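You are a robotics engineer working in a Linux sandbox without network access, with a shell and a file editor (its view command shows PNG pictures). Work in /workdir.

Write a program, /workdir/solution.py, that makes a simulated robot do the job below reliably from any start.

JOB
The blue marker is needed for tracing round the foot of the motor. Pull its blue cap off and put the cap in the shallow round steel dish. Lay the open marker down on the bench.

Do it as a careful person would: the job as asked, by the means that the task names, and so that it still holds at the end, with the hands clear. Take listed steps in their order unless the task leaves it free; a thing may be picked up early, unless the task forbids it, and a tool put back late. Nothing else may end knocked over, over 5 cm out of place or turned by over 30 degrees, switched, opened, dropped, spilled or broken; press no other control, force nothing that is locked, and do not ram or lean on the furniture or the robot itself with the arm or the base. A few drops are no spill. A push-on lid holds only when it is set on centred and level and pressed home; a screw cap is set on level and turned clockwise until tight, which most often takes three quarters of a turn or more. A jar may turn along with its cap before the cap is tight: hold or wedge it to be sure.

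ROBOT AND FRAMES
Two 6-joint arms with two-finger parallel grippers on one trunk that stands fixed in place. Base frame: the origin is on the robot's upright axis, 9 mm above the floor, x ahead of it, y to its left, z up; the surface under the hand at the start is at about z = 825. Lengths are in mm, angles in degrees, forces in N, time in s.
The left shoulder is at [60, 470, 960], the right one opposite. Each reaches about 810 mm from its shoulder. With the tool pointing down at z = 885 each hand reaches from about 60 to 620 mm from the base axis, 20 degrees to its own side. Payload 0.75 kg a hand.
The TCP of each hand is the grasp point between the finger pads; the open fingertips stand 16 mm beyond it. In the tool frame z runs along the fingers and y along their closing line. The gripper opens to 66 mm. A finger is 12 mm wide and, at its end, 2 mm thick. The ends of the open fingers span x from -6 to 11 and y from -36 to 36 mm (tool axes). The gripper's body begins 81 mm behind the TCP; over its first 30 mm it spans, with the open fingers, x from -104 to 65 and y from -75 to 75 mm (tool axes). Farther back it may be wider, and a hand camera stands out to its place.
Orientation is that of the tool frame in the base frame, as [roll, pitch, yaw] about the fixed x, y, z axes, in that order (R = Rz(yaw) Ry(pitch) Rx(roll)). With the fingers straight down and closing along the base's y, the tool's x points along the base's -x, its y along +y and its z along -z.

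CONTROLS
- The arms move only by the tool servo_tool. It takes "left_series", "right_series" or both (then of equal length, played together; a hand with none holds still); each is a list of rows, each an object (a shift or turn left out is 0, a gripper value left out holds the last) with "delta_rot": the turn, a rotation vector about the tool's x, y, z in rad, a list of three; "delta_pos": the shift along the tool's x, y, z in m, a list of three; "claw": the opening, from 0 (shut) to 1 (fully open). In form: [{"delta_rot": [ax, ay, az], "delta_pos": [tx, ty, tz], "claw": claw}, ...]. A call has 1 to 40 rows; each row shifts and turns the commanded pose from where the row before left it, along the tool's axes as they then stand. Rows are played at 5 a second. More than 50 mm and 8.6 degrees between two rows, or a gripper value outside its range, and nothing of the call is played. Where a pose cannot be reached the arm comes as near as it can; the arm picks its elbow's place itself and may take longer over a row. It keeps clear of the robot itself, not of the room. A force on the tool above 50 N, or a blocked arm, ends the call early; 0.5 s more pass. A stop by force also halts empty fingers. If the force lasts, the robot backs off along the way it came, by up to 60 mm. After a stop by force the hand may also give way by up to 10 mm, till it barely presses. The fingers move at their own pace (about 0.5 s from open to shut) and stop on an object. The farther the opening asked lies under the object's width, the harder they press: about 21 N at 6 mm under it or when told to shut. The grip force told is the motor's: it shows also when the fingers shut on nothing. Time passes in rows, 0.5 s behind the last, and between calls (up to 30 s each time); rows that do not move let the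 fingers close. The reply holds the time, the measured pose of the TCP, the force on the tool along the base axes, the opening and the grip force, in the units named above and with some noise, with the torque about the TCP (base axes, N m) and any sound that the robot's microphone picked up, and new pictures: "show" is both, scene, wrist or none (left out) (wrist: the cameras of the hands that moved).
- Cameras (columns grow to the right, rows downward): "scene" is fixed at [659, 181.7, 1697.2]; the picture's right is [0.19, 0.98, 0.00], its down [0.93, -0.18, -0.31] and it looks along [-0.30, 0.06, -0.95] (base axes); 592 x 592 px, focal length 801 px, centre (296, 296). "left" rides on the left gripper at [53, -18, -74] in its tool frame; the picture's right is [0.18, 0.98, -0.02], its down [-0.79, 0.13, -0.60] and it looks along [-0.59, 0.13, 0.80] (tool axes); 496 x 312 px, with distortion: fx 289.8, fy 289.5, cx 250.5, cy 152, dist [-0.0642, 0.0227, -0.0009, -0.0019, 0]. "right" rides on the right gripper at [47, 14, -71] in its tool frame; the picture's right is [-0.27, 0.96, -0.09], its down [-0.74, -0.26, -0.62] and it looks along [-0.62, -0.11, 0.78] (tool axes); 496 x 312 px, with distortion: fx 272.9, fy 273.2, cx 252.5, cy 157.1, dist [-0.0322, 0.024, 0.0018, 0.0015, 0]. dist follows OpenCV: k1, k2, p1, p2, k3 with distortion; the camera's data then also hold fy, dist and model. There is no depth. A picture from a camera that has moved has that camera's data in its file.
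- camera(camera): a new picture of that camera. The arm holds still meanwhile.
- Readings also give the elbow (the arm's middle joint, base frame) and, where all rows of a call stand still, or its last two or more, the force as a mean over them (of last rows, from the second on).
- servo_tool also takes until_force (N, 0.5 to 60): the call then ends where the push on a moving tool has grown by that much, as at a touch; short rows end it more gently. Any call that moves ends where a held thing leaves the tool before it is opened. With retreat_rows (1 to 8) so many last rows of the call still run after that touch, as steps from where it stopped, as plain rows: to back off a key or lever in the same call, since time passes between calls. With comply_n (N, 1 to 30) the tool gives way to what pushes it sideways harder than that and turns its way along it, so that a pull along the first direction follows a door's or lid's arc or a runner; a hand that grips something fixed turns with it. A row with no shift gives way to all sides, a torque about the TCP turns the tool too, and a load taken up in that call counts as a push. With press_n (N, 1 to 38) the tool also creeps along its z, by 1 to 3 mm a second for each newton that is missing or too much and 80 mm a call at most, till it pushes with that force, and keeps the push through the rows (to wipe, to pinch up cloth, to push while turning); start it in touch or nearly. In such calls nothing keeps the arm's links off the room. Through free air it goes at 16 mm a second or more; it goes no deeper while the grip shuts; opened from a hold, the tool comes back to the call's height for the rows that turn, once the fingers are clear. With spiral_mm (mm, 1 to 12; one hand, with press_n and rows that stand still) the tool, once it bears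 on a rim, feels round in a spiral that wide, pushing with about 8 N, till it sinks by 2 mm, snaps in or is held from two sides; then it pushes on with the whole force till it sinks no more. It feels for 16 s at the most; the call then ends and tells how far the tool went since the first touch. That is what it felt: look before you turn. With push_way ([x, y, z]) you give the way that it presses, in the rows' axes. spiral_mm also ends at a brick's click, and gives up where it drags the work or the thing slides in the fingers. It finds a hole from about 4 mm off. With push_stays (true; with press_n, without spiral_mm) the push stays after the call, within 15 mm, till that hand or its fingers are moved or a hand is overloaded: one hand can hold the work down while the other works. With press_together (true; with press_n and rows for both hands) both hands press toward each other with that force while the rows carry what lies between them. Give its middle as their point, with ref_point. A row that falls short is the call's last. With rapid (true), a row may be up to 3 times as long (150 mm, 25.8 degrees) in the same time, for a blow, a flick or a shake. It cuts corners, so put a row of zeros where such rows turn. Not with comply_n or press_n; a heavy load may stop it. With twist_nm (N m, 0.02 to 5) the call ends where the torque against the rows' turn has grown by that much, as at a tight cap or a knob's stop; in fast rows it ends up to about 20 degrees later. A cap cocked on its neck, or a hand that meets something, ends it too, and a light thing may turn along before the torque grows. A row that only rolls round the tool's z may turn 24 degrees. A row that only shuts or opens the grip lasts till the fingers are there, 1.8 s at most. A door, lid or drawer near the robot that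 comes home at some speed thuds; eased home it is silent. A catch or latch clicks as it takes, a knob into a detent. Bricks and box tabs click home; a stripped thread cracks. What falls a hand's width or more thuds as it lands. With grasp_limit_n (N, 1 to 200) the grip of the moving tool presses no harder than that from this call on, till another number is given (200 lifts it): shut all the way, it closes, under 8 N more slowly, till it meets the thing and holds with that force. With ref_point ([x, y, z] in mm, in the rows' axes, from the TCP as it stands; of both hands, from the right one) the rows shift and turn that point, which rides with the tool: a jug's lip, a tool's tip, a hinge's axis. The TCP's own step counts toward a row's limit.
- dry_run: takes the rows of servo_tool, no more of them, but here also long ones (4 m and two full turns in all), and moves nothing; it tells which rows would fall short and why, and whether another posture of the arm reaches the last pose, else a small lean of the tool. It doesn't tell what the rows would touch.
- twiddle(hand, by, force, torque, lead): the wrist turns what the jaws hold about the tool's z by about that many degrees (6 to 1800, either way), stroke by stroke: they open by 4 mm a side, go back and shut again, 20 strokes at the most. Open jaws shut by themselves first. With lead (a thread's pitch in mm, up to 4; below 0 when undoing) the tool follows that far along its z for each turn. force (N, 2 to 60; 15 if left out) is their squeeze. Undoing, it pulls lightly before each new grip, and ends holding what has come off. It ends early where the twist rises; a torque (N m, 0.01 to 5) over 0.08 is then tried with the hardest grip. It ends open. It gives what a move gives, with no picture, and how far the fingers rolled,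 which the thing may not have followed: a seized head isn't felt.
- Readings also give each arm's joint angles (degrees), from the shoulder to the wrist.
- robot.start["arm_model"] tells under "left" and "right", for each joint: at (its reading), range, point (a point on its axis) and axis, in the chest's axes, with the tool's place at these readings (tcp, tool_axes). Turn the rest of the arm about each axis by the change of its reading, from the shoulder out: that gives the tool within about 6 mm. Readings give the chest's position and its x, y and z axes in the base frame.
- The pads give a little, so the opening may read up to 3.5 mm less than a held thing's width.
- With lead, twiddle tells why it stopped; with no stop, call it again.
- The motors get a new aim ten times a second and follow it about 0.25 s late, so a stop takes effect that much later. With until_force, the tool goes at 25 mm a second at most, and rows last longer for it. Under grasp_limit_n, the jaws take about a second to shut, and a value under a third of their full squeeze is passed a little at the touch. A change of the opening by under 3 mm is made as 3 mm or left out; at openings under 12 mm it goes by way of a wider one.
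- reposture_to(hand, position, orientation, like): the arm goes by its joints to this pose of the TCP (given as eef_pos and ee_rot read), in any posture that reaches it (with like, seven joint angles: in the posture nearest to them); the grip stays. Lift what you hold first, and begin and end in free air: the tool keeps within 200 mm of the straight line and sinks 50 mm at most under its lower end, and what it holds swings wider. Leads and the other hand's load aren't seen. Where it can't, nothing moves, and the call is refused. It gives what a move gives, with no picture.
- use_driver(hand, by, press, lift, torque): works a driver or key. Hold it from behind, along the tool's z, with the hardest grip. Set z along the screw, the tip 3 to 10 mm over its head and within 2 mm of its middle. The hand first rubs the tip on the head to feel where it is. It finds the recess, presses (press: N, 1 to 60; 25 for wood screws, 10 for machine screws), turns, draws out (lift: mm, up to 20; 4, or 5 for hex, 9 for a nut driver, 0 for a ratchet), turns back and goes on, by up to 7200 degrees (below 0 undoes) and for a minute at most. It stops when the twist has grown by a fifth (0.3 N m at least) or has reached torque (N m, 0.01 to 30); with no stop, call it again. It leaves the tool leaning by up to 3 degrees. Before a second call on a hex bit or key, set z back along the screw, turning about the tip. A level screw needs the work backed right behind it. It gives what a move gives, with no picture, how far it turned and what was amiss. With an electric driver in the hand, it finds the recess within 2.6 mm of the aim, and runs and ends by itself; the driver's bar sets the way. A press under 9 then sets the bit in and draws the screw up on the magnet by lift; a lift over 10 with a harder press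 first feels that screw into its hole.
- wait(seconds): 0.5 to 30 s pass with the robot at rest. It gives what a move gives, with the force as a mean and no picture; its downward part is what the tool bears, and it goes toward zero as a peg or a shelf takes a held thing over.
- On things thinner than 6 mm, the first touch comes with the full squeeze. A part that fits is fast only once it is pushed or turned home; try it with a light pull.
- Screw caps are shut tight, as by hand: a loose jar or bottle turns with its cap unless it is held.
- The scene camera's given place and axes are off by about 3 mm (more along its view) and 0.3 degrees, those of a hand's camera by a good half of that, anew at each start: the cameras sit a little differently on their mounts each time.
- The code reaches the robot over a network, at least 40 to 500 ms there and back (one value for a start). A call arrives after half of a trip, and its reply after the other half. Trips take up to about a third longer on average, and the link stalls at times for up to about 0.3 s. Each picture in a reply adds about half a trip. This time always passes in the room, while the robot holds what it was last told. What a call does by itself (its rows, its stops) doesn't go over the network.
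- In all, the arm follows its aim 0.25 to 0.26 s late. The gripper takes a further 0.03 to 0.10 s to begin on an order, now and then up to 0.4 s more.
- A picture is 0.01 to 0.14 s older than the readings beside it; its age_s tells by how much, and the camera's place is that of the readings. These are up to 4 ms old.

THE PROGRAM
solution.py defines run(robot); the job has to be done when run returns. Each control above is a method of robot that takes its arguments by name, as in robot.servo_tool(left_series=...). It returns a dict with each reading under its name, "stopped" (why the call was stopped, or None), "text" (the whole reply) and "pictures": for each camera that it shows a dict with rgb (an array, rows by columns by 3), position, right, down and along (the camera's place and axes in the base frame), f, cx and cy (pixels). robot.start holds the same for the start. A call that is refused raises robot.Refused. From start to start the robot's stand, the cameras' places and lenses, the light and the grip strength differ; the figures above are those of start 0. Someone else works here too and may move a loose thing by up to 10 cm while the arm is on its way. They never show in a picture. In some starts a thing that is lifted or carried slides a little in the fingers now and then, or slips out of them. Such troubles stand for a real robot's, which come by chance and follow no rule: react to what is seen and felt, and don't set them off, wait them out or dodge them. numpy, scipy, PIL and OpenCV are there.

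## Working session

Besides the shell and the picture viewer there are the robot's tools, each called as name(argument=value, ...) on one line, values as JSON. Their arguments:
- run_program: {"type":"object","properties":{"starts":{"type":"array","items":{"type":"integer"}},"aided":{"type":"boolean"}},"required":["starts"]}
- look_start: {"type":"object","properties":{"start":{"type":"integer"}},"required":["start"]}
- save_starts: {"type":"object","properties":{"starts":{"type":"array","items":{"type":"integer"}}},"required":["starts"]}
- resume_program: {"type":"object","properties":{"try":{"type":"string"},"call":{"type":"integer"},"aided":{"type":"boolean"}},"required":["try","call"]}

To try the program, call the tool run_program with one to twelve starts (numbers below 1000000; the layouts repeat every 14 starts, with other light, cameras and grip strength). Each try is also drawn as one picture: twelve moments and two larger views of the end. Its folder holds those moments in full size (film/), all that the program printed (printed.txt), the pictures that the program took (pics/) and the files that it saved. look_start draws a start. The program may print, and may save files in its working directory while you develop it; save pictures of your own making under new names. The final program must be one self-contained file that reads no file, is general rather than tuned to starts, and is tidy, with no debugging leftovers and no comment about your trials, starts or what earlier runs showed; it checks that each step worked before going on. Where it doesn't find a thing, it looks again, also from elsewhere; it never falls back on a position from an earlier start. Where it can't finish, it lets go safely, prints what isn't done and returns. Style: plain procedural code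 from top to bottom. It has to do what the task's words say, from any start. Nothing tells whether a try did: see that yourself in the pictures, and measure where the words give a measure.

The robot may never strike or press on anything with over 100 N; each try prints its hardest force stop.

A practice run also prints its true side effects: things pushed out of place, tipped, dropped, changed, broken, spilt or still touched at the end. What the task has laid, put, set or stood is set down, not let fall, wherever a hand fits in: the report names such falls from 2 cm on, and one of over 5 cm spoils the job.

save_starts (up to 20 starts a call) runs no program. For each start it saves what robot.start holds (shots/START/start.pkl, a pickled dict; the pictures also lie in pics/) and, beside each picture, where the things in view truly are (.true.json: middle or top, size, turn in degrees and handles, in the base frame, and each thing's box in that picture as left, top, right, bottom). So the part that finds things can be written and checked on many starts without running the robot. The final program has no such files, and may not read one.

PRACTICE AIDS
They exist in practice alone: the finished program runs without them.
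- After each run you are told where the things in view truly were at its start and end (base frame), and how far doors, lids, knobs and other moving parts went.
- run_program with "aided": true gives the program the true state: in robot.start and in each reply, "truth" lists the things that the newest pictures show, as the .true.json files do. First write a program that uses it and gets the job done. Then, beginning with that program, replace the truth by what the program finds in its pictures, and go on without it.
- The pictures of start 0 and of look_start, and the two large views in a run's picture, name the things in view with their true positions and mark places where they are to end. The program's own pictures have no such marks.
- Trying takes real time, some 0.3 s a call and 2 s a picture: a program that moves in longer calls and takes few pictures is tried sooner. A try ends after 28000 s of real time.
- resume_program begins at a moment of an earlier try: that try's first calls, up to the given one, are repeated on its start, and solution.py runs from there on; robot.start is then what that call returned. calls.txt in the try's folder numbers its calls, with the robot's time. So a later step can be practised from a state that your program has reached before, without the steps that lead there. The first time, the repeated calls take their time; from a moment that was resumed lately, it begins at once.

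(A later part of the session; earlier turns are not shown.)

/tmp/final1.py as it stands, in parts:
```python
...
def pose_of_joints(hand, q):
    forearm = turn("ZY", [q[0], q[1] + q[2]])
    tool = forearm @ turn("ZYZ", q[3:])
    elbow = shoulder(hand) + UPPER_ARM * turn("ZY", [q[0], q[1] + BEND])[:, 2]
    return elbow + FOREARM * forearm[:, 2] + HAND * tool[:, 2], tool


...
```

```bash
cd /workdir && d=$(ls -d runs/*_start1406 | tail -1); sed -n '/STEP lay/,$p' $d/dbg.txt | sed -n '/^plan/,$p' | sed 's/  cap \[[^/]*\/[0-9]*//' | cut -c1-170 | head -26
```

```text
plan left lean 30 roll 12 skew 0 part 0.46 cost 6 room 17 over 0.0
plan left lean 30 roll 12 skew 0 part 0.46 cost 6 room 17 over 0.0
  truth rker [ 607  150 1013] 97/95 dish [413 129 936] -84/0
#69 t128 l [ 615.3  149.4 1019.7] err [-1.4 -0.  -1.5] lag [ 0.1 -0.1 -0.9  0.4  0.1  0.1] F [-23  15  -2] op 15.40 
  truth rker [637 133 959] 97/95 dish [413 129 936] -84/0
#70 t131 l [645.6 131.9 965.6] err [ 0.2 -0.8 -0.9] lag [ 0.2 -1.5  1.7  0.2 -1.2 -0.1] F [-10   6   0] op 15.40 
  truth rker [638 133 929] 97/95 dish [413 129 936] -84/0
#71 t133 l [645.6 131.9 935.6] err [-0.6 -0.  -1.6] lag [ 0.2 -3.3  1.   0.2 -1.1 -0.3] F [ 33 -23   2] op 15.40 
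  truth rker [638 133 924] 97/95 dish [413 129 936] -84/0
#72 t134 l [645.6 131.9 929.5] err [-0.3 -0.2 -0. ] lag [ 0.2 -3.2  1.   0.3 -1.  -0.4] F [ 33 -21   4] op 15.40 
  truth rker [638 133 918] 97/95 dish [413 129 936] -84/0
#73 t136 l [645.6 131.9 923.5] err [ 0.3  0.1 -0.2] lag [ 0.1 -3.3  1.2  0.4 -1.1 -0.5] F [ 31 -21   2] op 15.40 
  truth rker [638 134 912] 97/95 dish [413 129 936] -84/0
#74 t138 l [645.6 131.9 917.4] err [-0.3  0.8 -0.2] lag [ 0.  -3.1  0.9  0.3 -1.1 -0.3] F [ 16 -10   0] op 15.40 
  truth rker [639 133 911] 97/94 dish [413 129 936] -84/0
#75 t139 l [645.6 131.9 911.3] err [0.9 0.3 4.5] lag [-0.1 -2.7  0.7  0.2 -0.7 -0.2] F [ 30 -20   3] op 15.40 
  truth rker [639 133 910] 98/94 dish [413 129 936] -84/0
#76 t141 l [645.6 131.9 905.2] err [ 1.   0.2 10.4] lag [-0.  -0.1  0.3 -0.1 -0.4  0.1] F [ 9 -6  9] op 15.40 
#77 t143 l [646.6 132.1 916.8] err [-0.2 -0.1 -1.1] lag [ 0.  -1.2  0.2 -0.1 -0.4 -0.2] F [ 15 -10   7] op 15.40 
  truth rker [639 125 902] 94/90 dish [413 129 936] -84/0
opening t144.3 left 29.44 28.60 0.10 [645.4 129.  917.1] [-14.  10.  -4.] None
#79 t147 l [640.2 132.  964.7] err [-0.8  0.8 -3.2] lag [ 0.1 -2.4 -1.1 -0.   0.4  0.3] F [-6  3 -9] op 29.30 
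  truth rker [639 125 902] 94/90 dish [413 129 936] -84/0
#80 t149 l [ 604.8  152.9 1024.7] err [ 0.6  1.8 -1. ] lag [-0.2 -2.2 -0.6  0.1  0.4  0. ] F [ 27 -18   6] op 29.30 
#81 t152 l [ 553.4  184.7 1029.7] err [-0.5  0.6  5.3] lag [ 0.1 -0.3 -0.6 -0.   0.1 -0.1] F [-8  4 -3] op 66.00 
  loose barrel [([644.0, 123.0, 900.0], 139, [0.99, 0.92])]
```

```bash
cd /workdir && cat > solution.py <<'E'
def run(robot):
    r=robot.start
    print('PROBE',r['time'],r['left_eef_pos'],r['left_force'],r['left_joint angles'],r['stopped'])
E
```

```text
(no output)
```

resume_program(try="022_start1406", call=73)

```text
start 1406: the program ran to its end; ended at 137 s after 0 calls; force stops 0; side effects: marker is still touched; picture: runs/027_start1406/film.png
truly, at the start (base frame, mm): blue marker middle [635.0, 132.0, 902.0], turned 104.0 degrees; steel parts dish middle [411.0, 131.0, 936.0], turned -84.0 degrees; yellow pliers middle [616.0, 210.0, 901.0], turned -147.0 degrees; pliers handle middle [615.0, 182.0, 901.0], turned to 0.0 degrees (shut 0.0, open 32.0); thin drill bit middle [593.0, 411.0, 914.0], turned 93.0 degrees; wide-head screw middle [579.0, 447.0, 916.0], turned 146.0 degrees; measuring jug middle [671.0, -168.0, 970.0], turned 170.0 degrees; spray can cap middle [714.0, 209.0, 1016.0], turned -166.0 degrees; spray button middle [714.0, 209.0, 1022.0], slid to -0.0 (shut 0.0, open 3.0); marker cap middle [688.0, 144.0, 902.0], turned 104.0 degrees; cutting oil can middle [714.0, 209.0, 953.0], turned -166.0 degrees
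truly, at the end (base frame, mm): blue marker middle [637.0, 133.0, 925.0], turned 98.0 degrees; pliers handle middle [615.0, 182.0, 901.0], turned to 0.0 degrees (shut 0.0, open 32.0); yellow pliers middle [616.0, 210.0, 901.0], turned -147.0 degrees; cutting oil can middle [714.0, 209.0, 953.0], turned -166.0 degrees; spray button middle [714.0, 209.0, 1022.0], slid to -0.0 (shut 0.0, open 3.0); spray can cap middle [714.0, 209.0, 1016.0], turned -166.0 degrees; steel parts dish middle [416.0, 134.0, 936.0], turned -84.0 degrees; marker cap middle [410.0, 143.0, 937.0], turned 45.0 degrees; drill battery middle [746.0, 349.0, 952.0], turned -140.0 degrees; thin drill bit middle [593.0, 411.0, 914.0], turned 93.0 degrees; orange tumbler bowl middle [928.0, 98.0, 980.0], turned -92.0 degrees; measuring jug middle [671.0, -168.0, 970.0], turned 170.0 degrees; wide-head screw middle [579.0, 447.0, 916.0], turned 146.0 degrees; slim screw middle [653.0, 463.0, 915.0], turned -161.0 degrees; short screw middle [581.0, 559.0, 916.0], turned -44.0 degrees
truly, parts that move: pliers handle turns from 0 (shut) to 32 (open) degrees: 0 at the start, 0 to 0 on the way, 0 at the end; spray button slides from 0 (shut) to 3 (open) mm: -0 at the start, -0 to -0 on the way, -0 at the end
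PROBE 136.5 [644.5, 132.1, 932.2] [3.5, -3.2, 0.2] [34.7, 55.2, 0.0, 31.3, -17.5, 65.5, 50.2] None
```

resume_program(try="022_start1406", call=75)

```text
start 1406: the program ran to its end; ended at 140 s after 0 calls; force stops 0; side effects: marker is still touched; picture: runs/028_start1406/film.png
truly, at the start (base frame, mm): blue marker middle [635.0, 132.0, 902.0], turned 104.0 degrees; steel parts dish middle [411.0, 131.0, 936.0], turned -84.0 degrees; yellow pliers middle [616.0, 210.0, 901.0], turned -147.0 degrees; pliers handle middle [615.0, 182.0, 901.0], turned to 0.0 degrees (shut 0.0, open 32.0); thin drill bit middle [593.0, 411.0, 914.0], turned 93.0 degrees; wide-head screw middle [579.0, 447.0, 916.0], turned 146.0 degrees; measuring jug middle [671.0, -168.0, 970.0], turned 170.0 degrees; spray can cap middle [714.0, 209.0, 1016.0], turned -166.0 degrees; spray button middle [714.0, 209.0, 1022.0], slid to -0.0 (shut 0.0, open 3.0); marker cap middle [688.0, 144.0, 902.0], turned 104.0 degrees; cutting oil can middle [714.0, 209.0, 953.0], turned -166.0 degrees
truly, at the end (base frame, mm): blue marker middle [637.0, 133.0, 913.0], turned 98.0 degrees; pliers handle middle [615.0, 182.0, 901.0], turned to 0.0 degrees (shut 0.0, open 32.0); yellow pliers middle [616.0, 210.0, 901.0], turned -147.0 degrees; cutting oil can middle [714.0, 209.0, 953.0], turned -166.0 degrees; spray button middle [714.0, 209.0, 1022.0], slid to -0.0 (shut 0.0, open 3.0); spray can cap middle [714.0, 209.0, 1016.0], turned -166.0 degrees; steel parts dish middle [416.0, 134.0, 936.0], turned -84.0 degrees; marker cap middle [410.0, 143.0, 937.0], turned 45.0 degrees; drill battery middle [746.0, 349.0, 952.0], turned -140.0 degrees; thin drill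 bit middle [593.0, 411.0, 914.0], turned 93.0 degrees; orange tumbler bowl middle [928.0, 98.0, 980.0], turned -92.0 degrees; measuring jug middle [671.0, -168.0, 970.0], turned 170.0 degrees; wide-head screw middle [579.0, 447.0, 916.0], turned 146.0 degrees; slim screw middle [653.0, 463.0, 915.0], turned -161.0 degrees; short screw middle [581.0, 559.0, 916.0], turned -44.0 degrees
truly, parts that move: pliers handle turns from 0 (shut) to 32 (open) degrees: 0 at the start, 0 to 0 on the way, 0 at the end; spray button slides from 0 (shut) to 3 (open) mm: -0 at the start, -0 to -0 on the way, -0 at the end
PROBE 139.7 [644.8, 132.1, 919.6] [32.2, -22.3, 1.9] [34.7, 55.1, 0.0, 34.0, -18.0, 63.0, 51.1] None
```

resume_program(try="022_start1406", call=76)

```text
start 1406: the program ran to its end; ended at 142 s after 0 calls; force stops 0; side effects: marker is still touched; picture: runs/029_start1406/film.png
truly, at the start (base frame, mm): blue marker middle [635.0, 132.0, 902.0], turned 104.0 degrees; steel parts dish middle [411.0, 131.0, 936.0], turned -84.0 degrees; yellow pliers middle [616.0, 210.0, 901.0], turned -147.0 degrees; pliers handle middle [615.0, 182.0, 901.0], turned to 0.0 degrees (shut 0.0, open 32.0); thin drill bit middle [593.0, 411.0, 914.0], turned 93.0 degrees; wide-head screw middle [579.0, 447.0, 916.0], turned 146.0 degrees; measuring jug middle [671.0, -168.0, 970.0], turned 170.0 degrees; spray can cap middle [714.0, 209.0, 1016.0], turned -166.0 degrees; spray button middle [714.0, 209.0, 1022.0], slid to -0.0 (shut 0.0, open 3.0); marker cap middle [688.0, 144.0, 902.0], turned 104.0 degrees; cutting oil can middle [714.0, 209.0, 953.0], turned -166.0 degrees
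truly, at the end (base frame, mm): blue marker middle [637.0, 132.0, 908.0], turned 98.0 degrees; pliers handle middle [615.0, 182.0, 901.0], turned to 0.0 degrees (shut 0.0, open 32.0); yellow pliers middle [616.0, 210.0, 901.0], turned -147.0 degrees; cutting oil can middle [714.0, 209.0, 953.0], turned -166.0 degrees; spray button middle [714.0, 209.0, 1022.0], slid to -0.0 (shut 0.0, open 3.0); spray can cap middle [714.0, 209.0, 1016.0], turned -166.0 degrees; steel parts dish middle [416.0, 134.0, 936.0], turned -84.0 degrees; marker cap middle [410.0, 143.0, 937.0], turned 45.0 degrees; drill battery middle [746.0, 349.0, 952.0], turned -140.0 degrees; thin drill bit middle [593.0, 411.0, 914.0], turned 93.0 degrees; orange tumbler bowl middle [928.0, 98.0, 980.0], turned -92.0 degrees; measuring jug middle [671.0, -168.0, 970.0], turned 170.0 degrees; wide-head screw middle [579.0, 447.0, 916.0], turned 146.0 degrees; slim screw middle [653.0, 463.0, 915.0], turned -161.0 degrees; short screw middle [581.0, 559.0, 916.0], turned -44.0 degrees
truly, parts that move: pliers handle turns from 0 (shut) to 32 (open) degrees: 0 at the start, 0 to 0 on the way, 0 at the end; spray button slides from 0 (shut) to 3 (open) mm: -0 at the start, -0 to -0 on the way, -0 at the end
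PROBE 141.3 [644.8, 131.0, 915.5] [31.2, -21.4, 2.6] [34.8, 55.1, 0.0, 34.9, -18.2, 62.1, 51.3] None
```

resume_program(try="022_start1406", call=77)

```text
start 1406: the program ran to its end; ended at 143 s after 0 calls; force stops 0; side effects: marker is still touched; picture: runs/030_start1406/film.png
truly, at the start (base frame, mm): blue marker middle [635.0, 132.0, 902.0], turned 104.0 degrees; steel parts dish middle [411.0, 131.0, 936.0], turned -84.0 degrees; yellow pliers middle [616.0, 210.0, 901.0], turned -147.0 degrees; pliers handle middle [615.0, 182.0, 901.0], turned to 0.0 degrees (shut 0.0, open 32.0); thin drill bit middle [593.0, 411.0, 914.0], turned 93.0 degrees; wide-head screw middle [579.0, 447.0, 916.0], turned 146.0 degrees; measuring jug middle [671.0, -168.0, 970.0], turned 170.0 degrees; spray can cap middle [714.0, 209.0, 1016.0], turned -166.0 degrees; spray button middle [714.0, 209.0, 1022.0], slid to -0.0 (shut 0.0, open 3.0); marker cap middle [688.0, 144.0, 902.0], turned 104.0 degrees; cutting oil can middle [714.0, 209.0, 953.0], turned -166.0 degrees
truly, at the end (base frame, mm): blue marker middle [638.0, 132.0, 908.0], turned 98.0 degrees; pliers handle middle [615.0, 182.0, 901.0], turned to 0.0 degrees (shut 0.0, open 32.0); yellow pliers middle [616.0, 210.0, 901.0], turned -147.0 degrees; cutting oil can middle [714.0, 209.0, 953.0], turned -166.0 degrees; spray button middle [714.0, 209.0, 1022.0], slid to -0.0 (shut 0.0, open 3.0); spray can cap middle [714.0, 209.0, 1016.0], turned -166.0 degrees; steel parts dish middle [416.0, 134.0, 936.0], turned -84.0 degrees; marker cap middle [410.0, 143.0, 937.0], turned 45.0 degrees; drill battery middle [746.0, 349.0, 952.0], turned -140.0 degrees; thin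 drill bit middle [593.0, 411.0, 914.0], turned 93.0 degrees; orange tumbler bowl middle [928.0, 98.0, 980.0], turned -92.0 degrees; measuring jug middle [671.0, -168.0, 970.0], turned 170.0 degrees; wide-head screw middle [579.0, 447.0, 916.0], turned 146.0 degrees; slim screw middle [653.0, 463.0, 915.0], turned -161.0 degrees; short screw middle [581.0, 559.0, 916.0], turned -44.0 degrees
truly, parts that move: pliers handle turns from 0 (shut) to 32 (open) degrees: 0 at the start, 0 to 0 on the way, 0 at the end; spray button slides from 0 (shut) to 3 (open) mm: -0 at the start, -0 to -0 on the way, -0 at the end
PROBE 143.0 [645.4, 130.4, 915.5] [28.3, -20.0, 4.6] [34.8, 54.7, 0.0, 35.9, -18.3, 60.9, 51.6] None
```

```bash
cd /workdir && cp /tmp/final1.py solution.py
```

```text
(no output)
```

```bash
cd /workdir && cat > dev/ease.py <<'E'
"""how far the ease-off after a touch really lifts the hand"""
import sys,pickle,numpy as np
sys.path.insert(0,'/tmp');import final1 as S
np.set_printoptions(precision=1,suppress=True,linewidth=200)
out=[]
for d in sys.argv[1:]:
    M=pickle.load(open(d+'/log.pkl','rb'))['moves'];k=0
    for a,b in zip(M,M[1:]):
        if a['hand']!=b['hand'] or b['free'] or a['free']: continue
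        pa,pb=(S.pose_of_joints(m['hand'],m['q'])[0] for m in (a,b))
        if np.linalg.norm(pb-b['err']-pa-[0,0,1.2])<.15:
            out.append((pb[2]-pa[2],d[5:],k,a['q'][[1,2,4]],'lag',(a['cmd']-a['q'])[[1,2,4]],'lead',(b['cmd']-a['q'])[[1,2,4]],'dq',(b['q']-a['q'])[[1,2,4]],'way',np.array(b['way'])[[1,2,4]] if b['whole'] else 0));k+=1
out.sort(key=lambda o:-o[0])
print(len(out),np.percentile([o[0] for o in out],[0,25,50,75,90,97]))
for o in out[:8]: print('%.1f'%o[0],*o[1:])
E
python3 dev/ease.py runs/01[3-9]_* runs/02[01]_* runs/026_*
```

```text
175 [-0.2  0.2  0.3  0.9  2.5  3.6]
11.5 018_start23 3 [55.2 37.9 46.8] lag [-3.   0.3 -0.5] lead [-3.1 -1.9  0.7] dq [ 0.2 -2.4  1.5] way [-1.  -0.8  1. ]
8.1 015_start129 2 [51.5 39.7 63.1] lag [-1.9 -0.8  0.1] lead [-2.  -2.1  0.9] dq [ 0.2 -2.   1.5] way [-0.7 -1.   1. ]
7.5 018_start25 3 [50.6 41.7 63.9] lag [-2.3  0.2 -0.5] lead [-2.5 -1.7  0.6] dq [-0.2 -1.   0.7] way [-1. -1.  1.]
4.3 015_start135 0 [57.3 35.  49.5] lag [ 0.1  1.4 -1.6] lead [-0.3 -1.   0.5] dq [ 0.6 -2.1  1.6] way [ 0.8 -0.9  1. ]
3.8 018_start22 0 [65.2 39.3 31.6] lag [ 1.  -1.2  0.2] lead [-1.7 -0.9  0.3] dq [ 0.1 -0.9  0.8] way [-0.2 -1.   1. ]
3.7 017_start18 3 [50.5 43.6 54.4] lag [-0.8  1.3 -0.8] lead [-1.5  0.8  0. ] dq [-0.  -0.9  1.6] way [ 0.7 -0.7  1. ]
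3.1 019_start200 2 [55.2 39.  42.1] lag [ 0.8  0.6 -0.8] lead [-1.2  0.4 -0.4] dq [-0.1 -0.4  0.6] way [ 0.7 -0.6  1. ]
3.1 021_start26 3 [66.5 35.6 42.2] lag [ 0.3  0.7 -0.5] lead [-1.9  0.2 -0.2] dq [ 0.2 -1.1  1.1] way [-0.1  0.9  0. ]
```

```bash
cd /workdir && cat > /tmp/a.py <<'E'
import sys,pickle,numpy as np
sys.path.insert(0,'/tmp');import final1 as S
np.set_printoptions(precision=2,suppress=True,linewidth=200)
X={1:[],2:[],4:[]};Y={1:[],2:[],4:[]}
for d in sys.argv[1:]:
    M=pickle.load(open(d+'/log.pkl','rb'))['moves']
    for h in S.SIDE:
        m=[x for x in M if x['hand']==h]
        for j in X:
          for sg in (1,-1):
            rows=[b for a,b in zip(m,m[1:]) if b['whole'] and b['free'] and b['way'][j]==sg and sg*(b['q']-a['q'])[j]>1]
            if len(rows)<4: continue
            lag=np.array([b['cmd']-b['q'] for b in rows]);q=np.radians([b['q'] for b in rows])
            x=np.c_[lag[:,[k for k in (1,2,4) if k!=j]],np.sin(q[:,1]+.196)+np.sin(q[:,1]+q[:,2]),np.sin(q[:,1]+q[:,2]+q[:,4])]
            x=np.c_[x,sg*x[:,2:]]
            X[j].append(x-x.mean(0));Y[j].append(lag[:,j]-lag[:,j].mean())
for j in X:
    x,y=np.vstack(X[j]),np.hstack(Y[j]);c=np.linalg.lstsq(x,y,rcond=None)[0];print(j,len(y),c,y.std().round(2),(y-x@c).std().round(2))
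E
python3 /tmp/a.py runs/01[3-9]_* runs/02[01]_*; sed -n '/STEP lay/,$p' runs/018_start23/dbg.txt | sed -n '/^plan/,$p' | grep '^#' | cut -c1-130 | head -10
```

```text
1 2547 [-0.4  -0.03 -1.06 -0.14  0.58  0.03] 0.49 0.17
2 2412 [-0.19 -0.85 -0.27 -0.24 -0.18  0.06] 0.42 0.28
4 2128 [-0.12 -0.5  -0.25 -0.03 -0.06 -0.14] 0.31 0.23
#90 t152 r [ 729.  -393.2 1005.9] err [-1.2  0.3 -1.5] lag [-0.3 -0.2 -1.  -0.   0.1 -0.1] F [-32  -3  -3] op 15.20 
#91 t154 r [ 763.8 -389.2  952.5] err [-2.1 -2.  -2.5] lag [-0.1  0.5 -2.7 -0.3  0.7  0.2] F [-33  -4   0] op 15.20 
#92 t156 r [ 763.8 -389.2  922.5] err [-1.3  0.8 -4.4] lag [-0.   0.1 -0.6  0.4 -0.1 -0.2] F [6 0 7] op 15.20 
#93 t158 r [ 763.8 -389.2  916.2] err [-1.   0.9 -1.1] lag [-0.3 -0.7  0.5  0.1 -1.1 -0.1] F [-24  -3   0] op 15.20 
#94 t159 r [ 763.8 -389.2  909.8] err [0.2 0.9 3.2] lag [-0.2 -3.   0.3 -0.1 -0.5 -0.2] F [36  6  0] op 15.20 
#95 t160 r [ 764.  -388.3  914.2] err [ 2.5 -0.1 10.3] lag [-0.1 -3.3  0.4 -0.1 -0.8  0.1] F [11  2  0] op 15.20 
#97 t164 r [ 727.7 -392.7 1010.9] err [ 1.3  0.3 -0.6] lag [-0.1 -3.7  1.3 -0.2 -0.6  0.2] F [34  4  3] op 30.10 
#98 t166 r [ 636.2 -403.9 1015.9] err [ 3.   1.6 10.9] lag [-0.2 -2.8 -0.7 -0.1  0.2 -0.4] F [  0   1 -10] op 66.00 
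#100 t170 r [ 270.  -400.  1095.9] err [-2.8  0.4 -3. ] lag [-0.2 -0.8  0.1 -0.   0.1 -0.6] F [11  2  6] op 66.00 
```

```bash
cd /workdir; ls; cat dev/p3_move.py; cat dev/sub.py; cat dev/build.sh
```

```text
dev
dev_bak1
dev_bak2
pics
runs
shots
solution.py
start0
view
# ---------------------------------------------------------------- moving

def pose_of(world, hand):
    reply = world["reply"]
    return np.array(reply[hand + "_eef_pos"], float), turn("xyz", reply[hand + "_ee_rot"])


def opening_of(world, hand):
    return world["reply"][hand + "_opening"]


def play(world, series, **options):
    """Play rows for one hand or both, and note what the hands no longer hold. False if cut short."""
    for first in range(0, max(map(len, series.values())), 40):
        reply = world["reply"] = world["robot"].servo_tool(
            **{hand + "_series": rows[first:first + 40] for hand, rows in series.items()}, **options)
        for hand in SIDE:
            if opening_of(world, hand) < EMPTY_OPENING:
                if world["held"][hand]: dbg('LOST', hand, world["held"][hand]["kind"])  #DBG
                world["held"][hand] = None
        if reply["stopped"] or "out of reach" in reply["text"]:
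            for hand in series:
                world["aim"][hand], world["aim_guessed"][hand] = pose_of(world, hand), True
            return False
    return True


def overreach(hand, pose):
    """By how many degrees a pose, or each of a stack, leaves a joint too little room for corrections."""
    q = joints_of_pose(hand, pose)
    return np.maximum(q - JOINT_MAX + JOINT_ROOM, JOINT_MIN + JOINT_ROOM - q).clip(0).sum(axis=-1)


def reachable(hand, pose):
    q = joints_of_pose(hand, pose)
    return np.abs(q - np.clip(q, JOINT_MIN, JOINT_MAX)).max() < 2


def joint_path(hand, start, goal, shares):
    """Joint angles along the straight line, or joint by joint where the arm cannot follow it."""
    swing = Rotation.from_matrix(start[1].T @ goal[1]).as_rotvec()
    path = np.array([joints_of_pose(hand, (start[0] + share * (goal[0] - start[0]),
                                           start[1] @ Rotation.from_rotvec(share * swing).as_matrix()))
                     for share in shares])
    low, high = np.minimum(JOINT_MIN, path[[0, -1]].min(axis=0)), np.maximum(JOINT_MAX, path[[0, -1]].max(axis=0))
    if (path < low).any() or (path > high).any() or np.abs(np.diff(path, axis=0)).max() > 20:
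        path = path[0] + np.outer(shares, path[-1] - path[0])
    return path


def friction_band(world, hand, q):
    """Middle and half width of what each joint trails its command by; the shoulder's grows with the reach."""
    falling, rising = world["trail"][hand].copy()
    falling[1] -= 0.005 * np.sin(np.radians([q[1] + BEND, q[1] + q[2]])) @ [UPPER_ARM, FOREARM]
    return (rising + falling) / 2, np.maximum((rising - falling) / 2, 0.05)


def rows_for(world, hand, goal, count):
    """Rows that lead each joint by as much as its friction makes it trail.

    Returns the rows, the commanded pose they end at, and the way each joint last turns.
    """
    shares = np.r_[0, (1 - np.cos(np.linspace(0.3, np.pi, count + 1)[1:])) / 2]
    path = joint_path(hand, pose_of(world, hand), goal, shares)
    aim = world["aim"][hand]
    mean, half = friction_band(world, hand, path[0])
    lag = joints_of_pose(hand, aim) - path[0] - mean
    way = np.clip(lag / half, -1, 1)
    strain = lag - half * way
    rows = []
    for before, q, share in zip(path, path[1:], shares[1:]):
        mean, half = friction_band(world, hand, q)
        way = np.clip(way + (q - before) / 0.1, -1, 1)
        lead = mean + half * way + strain * (1 - share) ** 2
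        ahead = pose_of_joints(hand, np.clip(q + lead, JOINT_MIN, JOINT_MAX))
        rows.append({"delta_pos": ((ahead[0] - aim[0]) @ aim[1] / 1000).tolist(),
                     "delta_rot": Rotation.from_matrix(aim[1].T @ ahead[1]).as_rotvec().tolist()})
        aim = ahead
    return rows, aim, way


def move(world, goals, opening=None, pace=20.0, free=True):
    """Bring hands to poses, at about `pace` mm a row. Returns False if the call was cut short.

    Empty hands take the given opening. After a move through free air, what each joint
    falls short by corrects its lead, or the commanded pose if a stop has left that unknown.
    """
    count = 3
    for hand, goal in goals.items():
        position, axes = pose_of(world, hand)
        angle = np.degrees(Rotation.from_matrix(axes.T @ goal[1]).magnitude())
        count = max(count, 2 + int(np.linalg.norm(goal[0] - position) / pace), 2 + int(angle / 4.5))
    for count in range(count, count + 90, 3):
        plans = {hand: rows_for(world, hand, goal, count) for hand, goal in goals.items()}
        if all(np.linalg.norm(row["delta_pos"]) < 0.049 and np.linalg.norm(row["delta_rot"]) < 0.148
               for plan in plans.values() for row in plan[0]):
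            break
    for hand, (rows, _, _) in plans.items():
        if opening is not None and not world["held"][hand]:
            rows[0]["claw"] = float(np.clip(opening / FULL_OPENING, 0, 1))
        rows.append({})
    if not play(world, {hand: plan[0] for hand, plan in plans.items()}):
        for hand in plans: dbg_move(world, hand, goals[hand], world["aim"][hand], 0, 0, free, False)  #DBG
        return False
    for hand, (_, aim, way) in plans.items():
        short = joints_of_pose(hand, goals[hand]) - joints_of_pose(hand, pose_of(world, hand))
        dbg_move(world, hand, goals[hand], aim, way, short, free, True)  #DBG
        if free and world["aim_guessed"][hand]:
            aim = pose_of_joints(hand, joints_of_pose(hand, aim) - np.clip(short, -4, 4))
            world["aim_guessed"][hand] = False
        elif free:
            gain = np.where([way == -1, way == 1], 0.6, 0.15) * (np.abs(way) == 1)
            world["trail"][hand] += gain * np.clip(short, -2, 2)
        world["aim"][hand] = aim
    return True


def set_opening(world, hand, opening, **options):
    play(world, {hand: [{"claw": float(np.clip(opening / FULL_OPENING, 0, 1))}, {}, {}]}, **options)
    dbg('opening t%.1f' % world['reply']['time'], hand, opening, opening_of(world, hand), world['reply'][hand + '_gripper_force'], pose_of(world, hand)[0], np.round(world['reply'][hand + '_force']), world['reply']['stopped'])  #DBG


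def shifted(pose, shift):
    return pose[0] + shift, pose[1]


def light_press(hand, pose):
    """How far a command may lie below what the hand touches; the arm is the softer the farther it reaches."""
    return 0.009 * np.linalg.norm((pose[0] - shoulder(hand))[:2])


def sink_to_touch(world, hand, pose, most):
    """Sink from this pose in small steps till the hand no longer follows, then ease off."""
    step = light_press(hand, pose)
    heights = []
    for depth in np.arange(0, most + 3 * step, step):
        if not move(world, {hand: shifted(pose, -depth * UP)}, pace=6, free=False):
            return False
        heights.append(pose_of(world, hand)[0][2])
        if len(heights) > 2 and heights[-3] - heights[-1] < 0.8 * step and heights[-2] - heights[-1] < 0.5 * step:
            return move(world, {hand: shifted(pose_of(world, hand), 1.2 * UP)}, free=False)
    return False


def photo(world, camera):
    return world["robot"].camera(camera=camera)["pictures"][camera]


def finger_covers(world, hand):
    """Corner points of two bodies that enclose the fingers."""
    position, axes = pose_of(world, hand)
    inner = opening_of(world, hand) / 2 - 2.5
    corners = np.array([[x, inner + y, z] for z, xs, ys in ((19, (-5, 10), (0, 8)), (-48, (-28, 32), (0, 31)))
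                        for x in xs for y in ys])
    return [position + corners * [1, side, 1] @ axes.T for side in (1, -1)]


def sight_rod(world, hand, guess, shift, swing, worst=np.inf):
    """The rod near the guess as this hand's camera sees it, in that arm's readings, or None.

    Blue patches near it may be its parts, reflections or another thing: the most that fit together count.
    A fit worse than `worst` means that the rod is no longer there.
    """
    picture, covers = photo(world, hand), finger_covers(world, hand)
    silhouette = project(picture, rod_surface(guess))
    slack = 2.5 * np.max(shift) * picture["f"] / np.linalg.norm(middle(guess) - picture["position"])
    near = [outline for outline, _ in blue_blobs(picture) if np.median(outside_by(outline, silhouette)) < slack]
    best, found = np.inf, None
    for outline in map(np.vstack, groups_of(near)):
        edge = free_edge(picture, outline, covers)
        if len(edge) >= 30:
            rod, share, cost = fit_rod(picture, edge, guess, shift, swing, swing)
            rank = cost - 30 * len(outline) / sum(map(len, near))
            if share > 0.5 and rank < best and cost + ends_miss_by(picture, outline, rod, covers) < worst:
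                best, found = rank, rod
                shown = edge, guess, rod, share  #DBG
                if worst < 999: dbg('  fitness', float(cost + ends_miss_by(picture, outline, rod, covers)))  #DBG
    dbg_fit(world, hand, picture, *shown, covers, shift, swing) if found else dbg('sight none')  #DBG
    return found


import re
def put(path,name,new):
    """replace top-level def `name` in path by text new"""
    s=open(path).read()
    m=re.search(r'^def %s\(.*?(?=^(def |# ----|[A-Z_]+ = )|\Z)'%name,s,re.S|re.M)
    assert m,name
    open(path,'w').write(s[:m.start()]+(new.strip('\n')+'\n\n\n' if new.strip() else '')+s[m.end():])
def rep(path,a,b):
    s=open(path).read(); assert s.count(a)==1,(s.count(a),a); open(path,'w').write(s.replace(a,b))
P1,P2,P3,P4=['/workdir/dev/'+f for f in('p1_geom.py','p2_see.py','p3_move.py','p4_job.py')]
#!/bin/bash
# build.sh final | build.sh [start:kind:n ...]   (debug build, with drops injected in those starts)
cd /workdir
if [ "$1" = final ]; then printf '%s\n' "$(cat dev/p[1-9]_*.py | grep -v '#DBG')" > solution.py; else cat dev/p[1-9]_*.py dev/dbg.py > solution.py
python3 - "$@" >> solution.py <<'P'
import sys,pickle
F={}
for a in sys.argv[1:]:
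    s,k,n=a.split(':');F[round(sum(pickle.load(open('shots/%s/start.pkl'%s,'rb'))['pictures']['scene']['position']))]=(k,int(n))
assert len(F)==len(sys.argv)-1
print('FAULTS =',F)
P
fi
python3 -c "import ast;ast.parse(open('solution.py').read())"; wc -l solution.py
```

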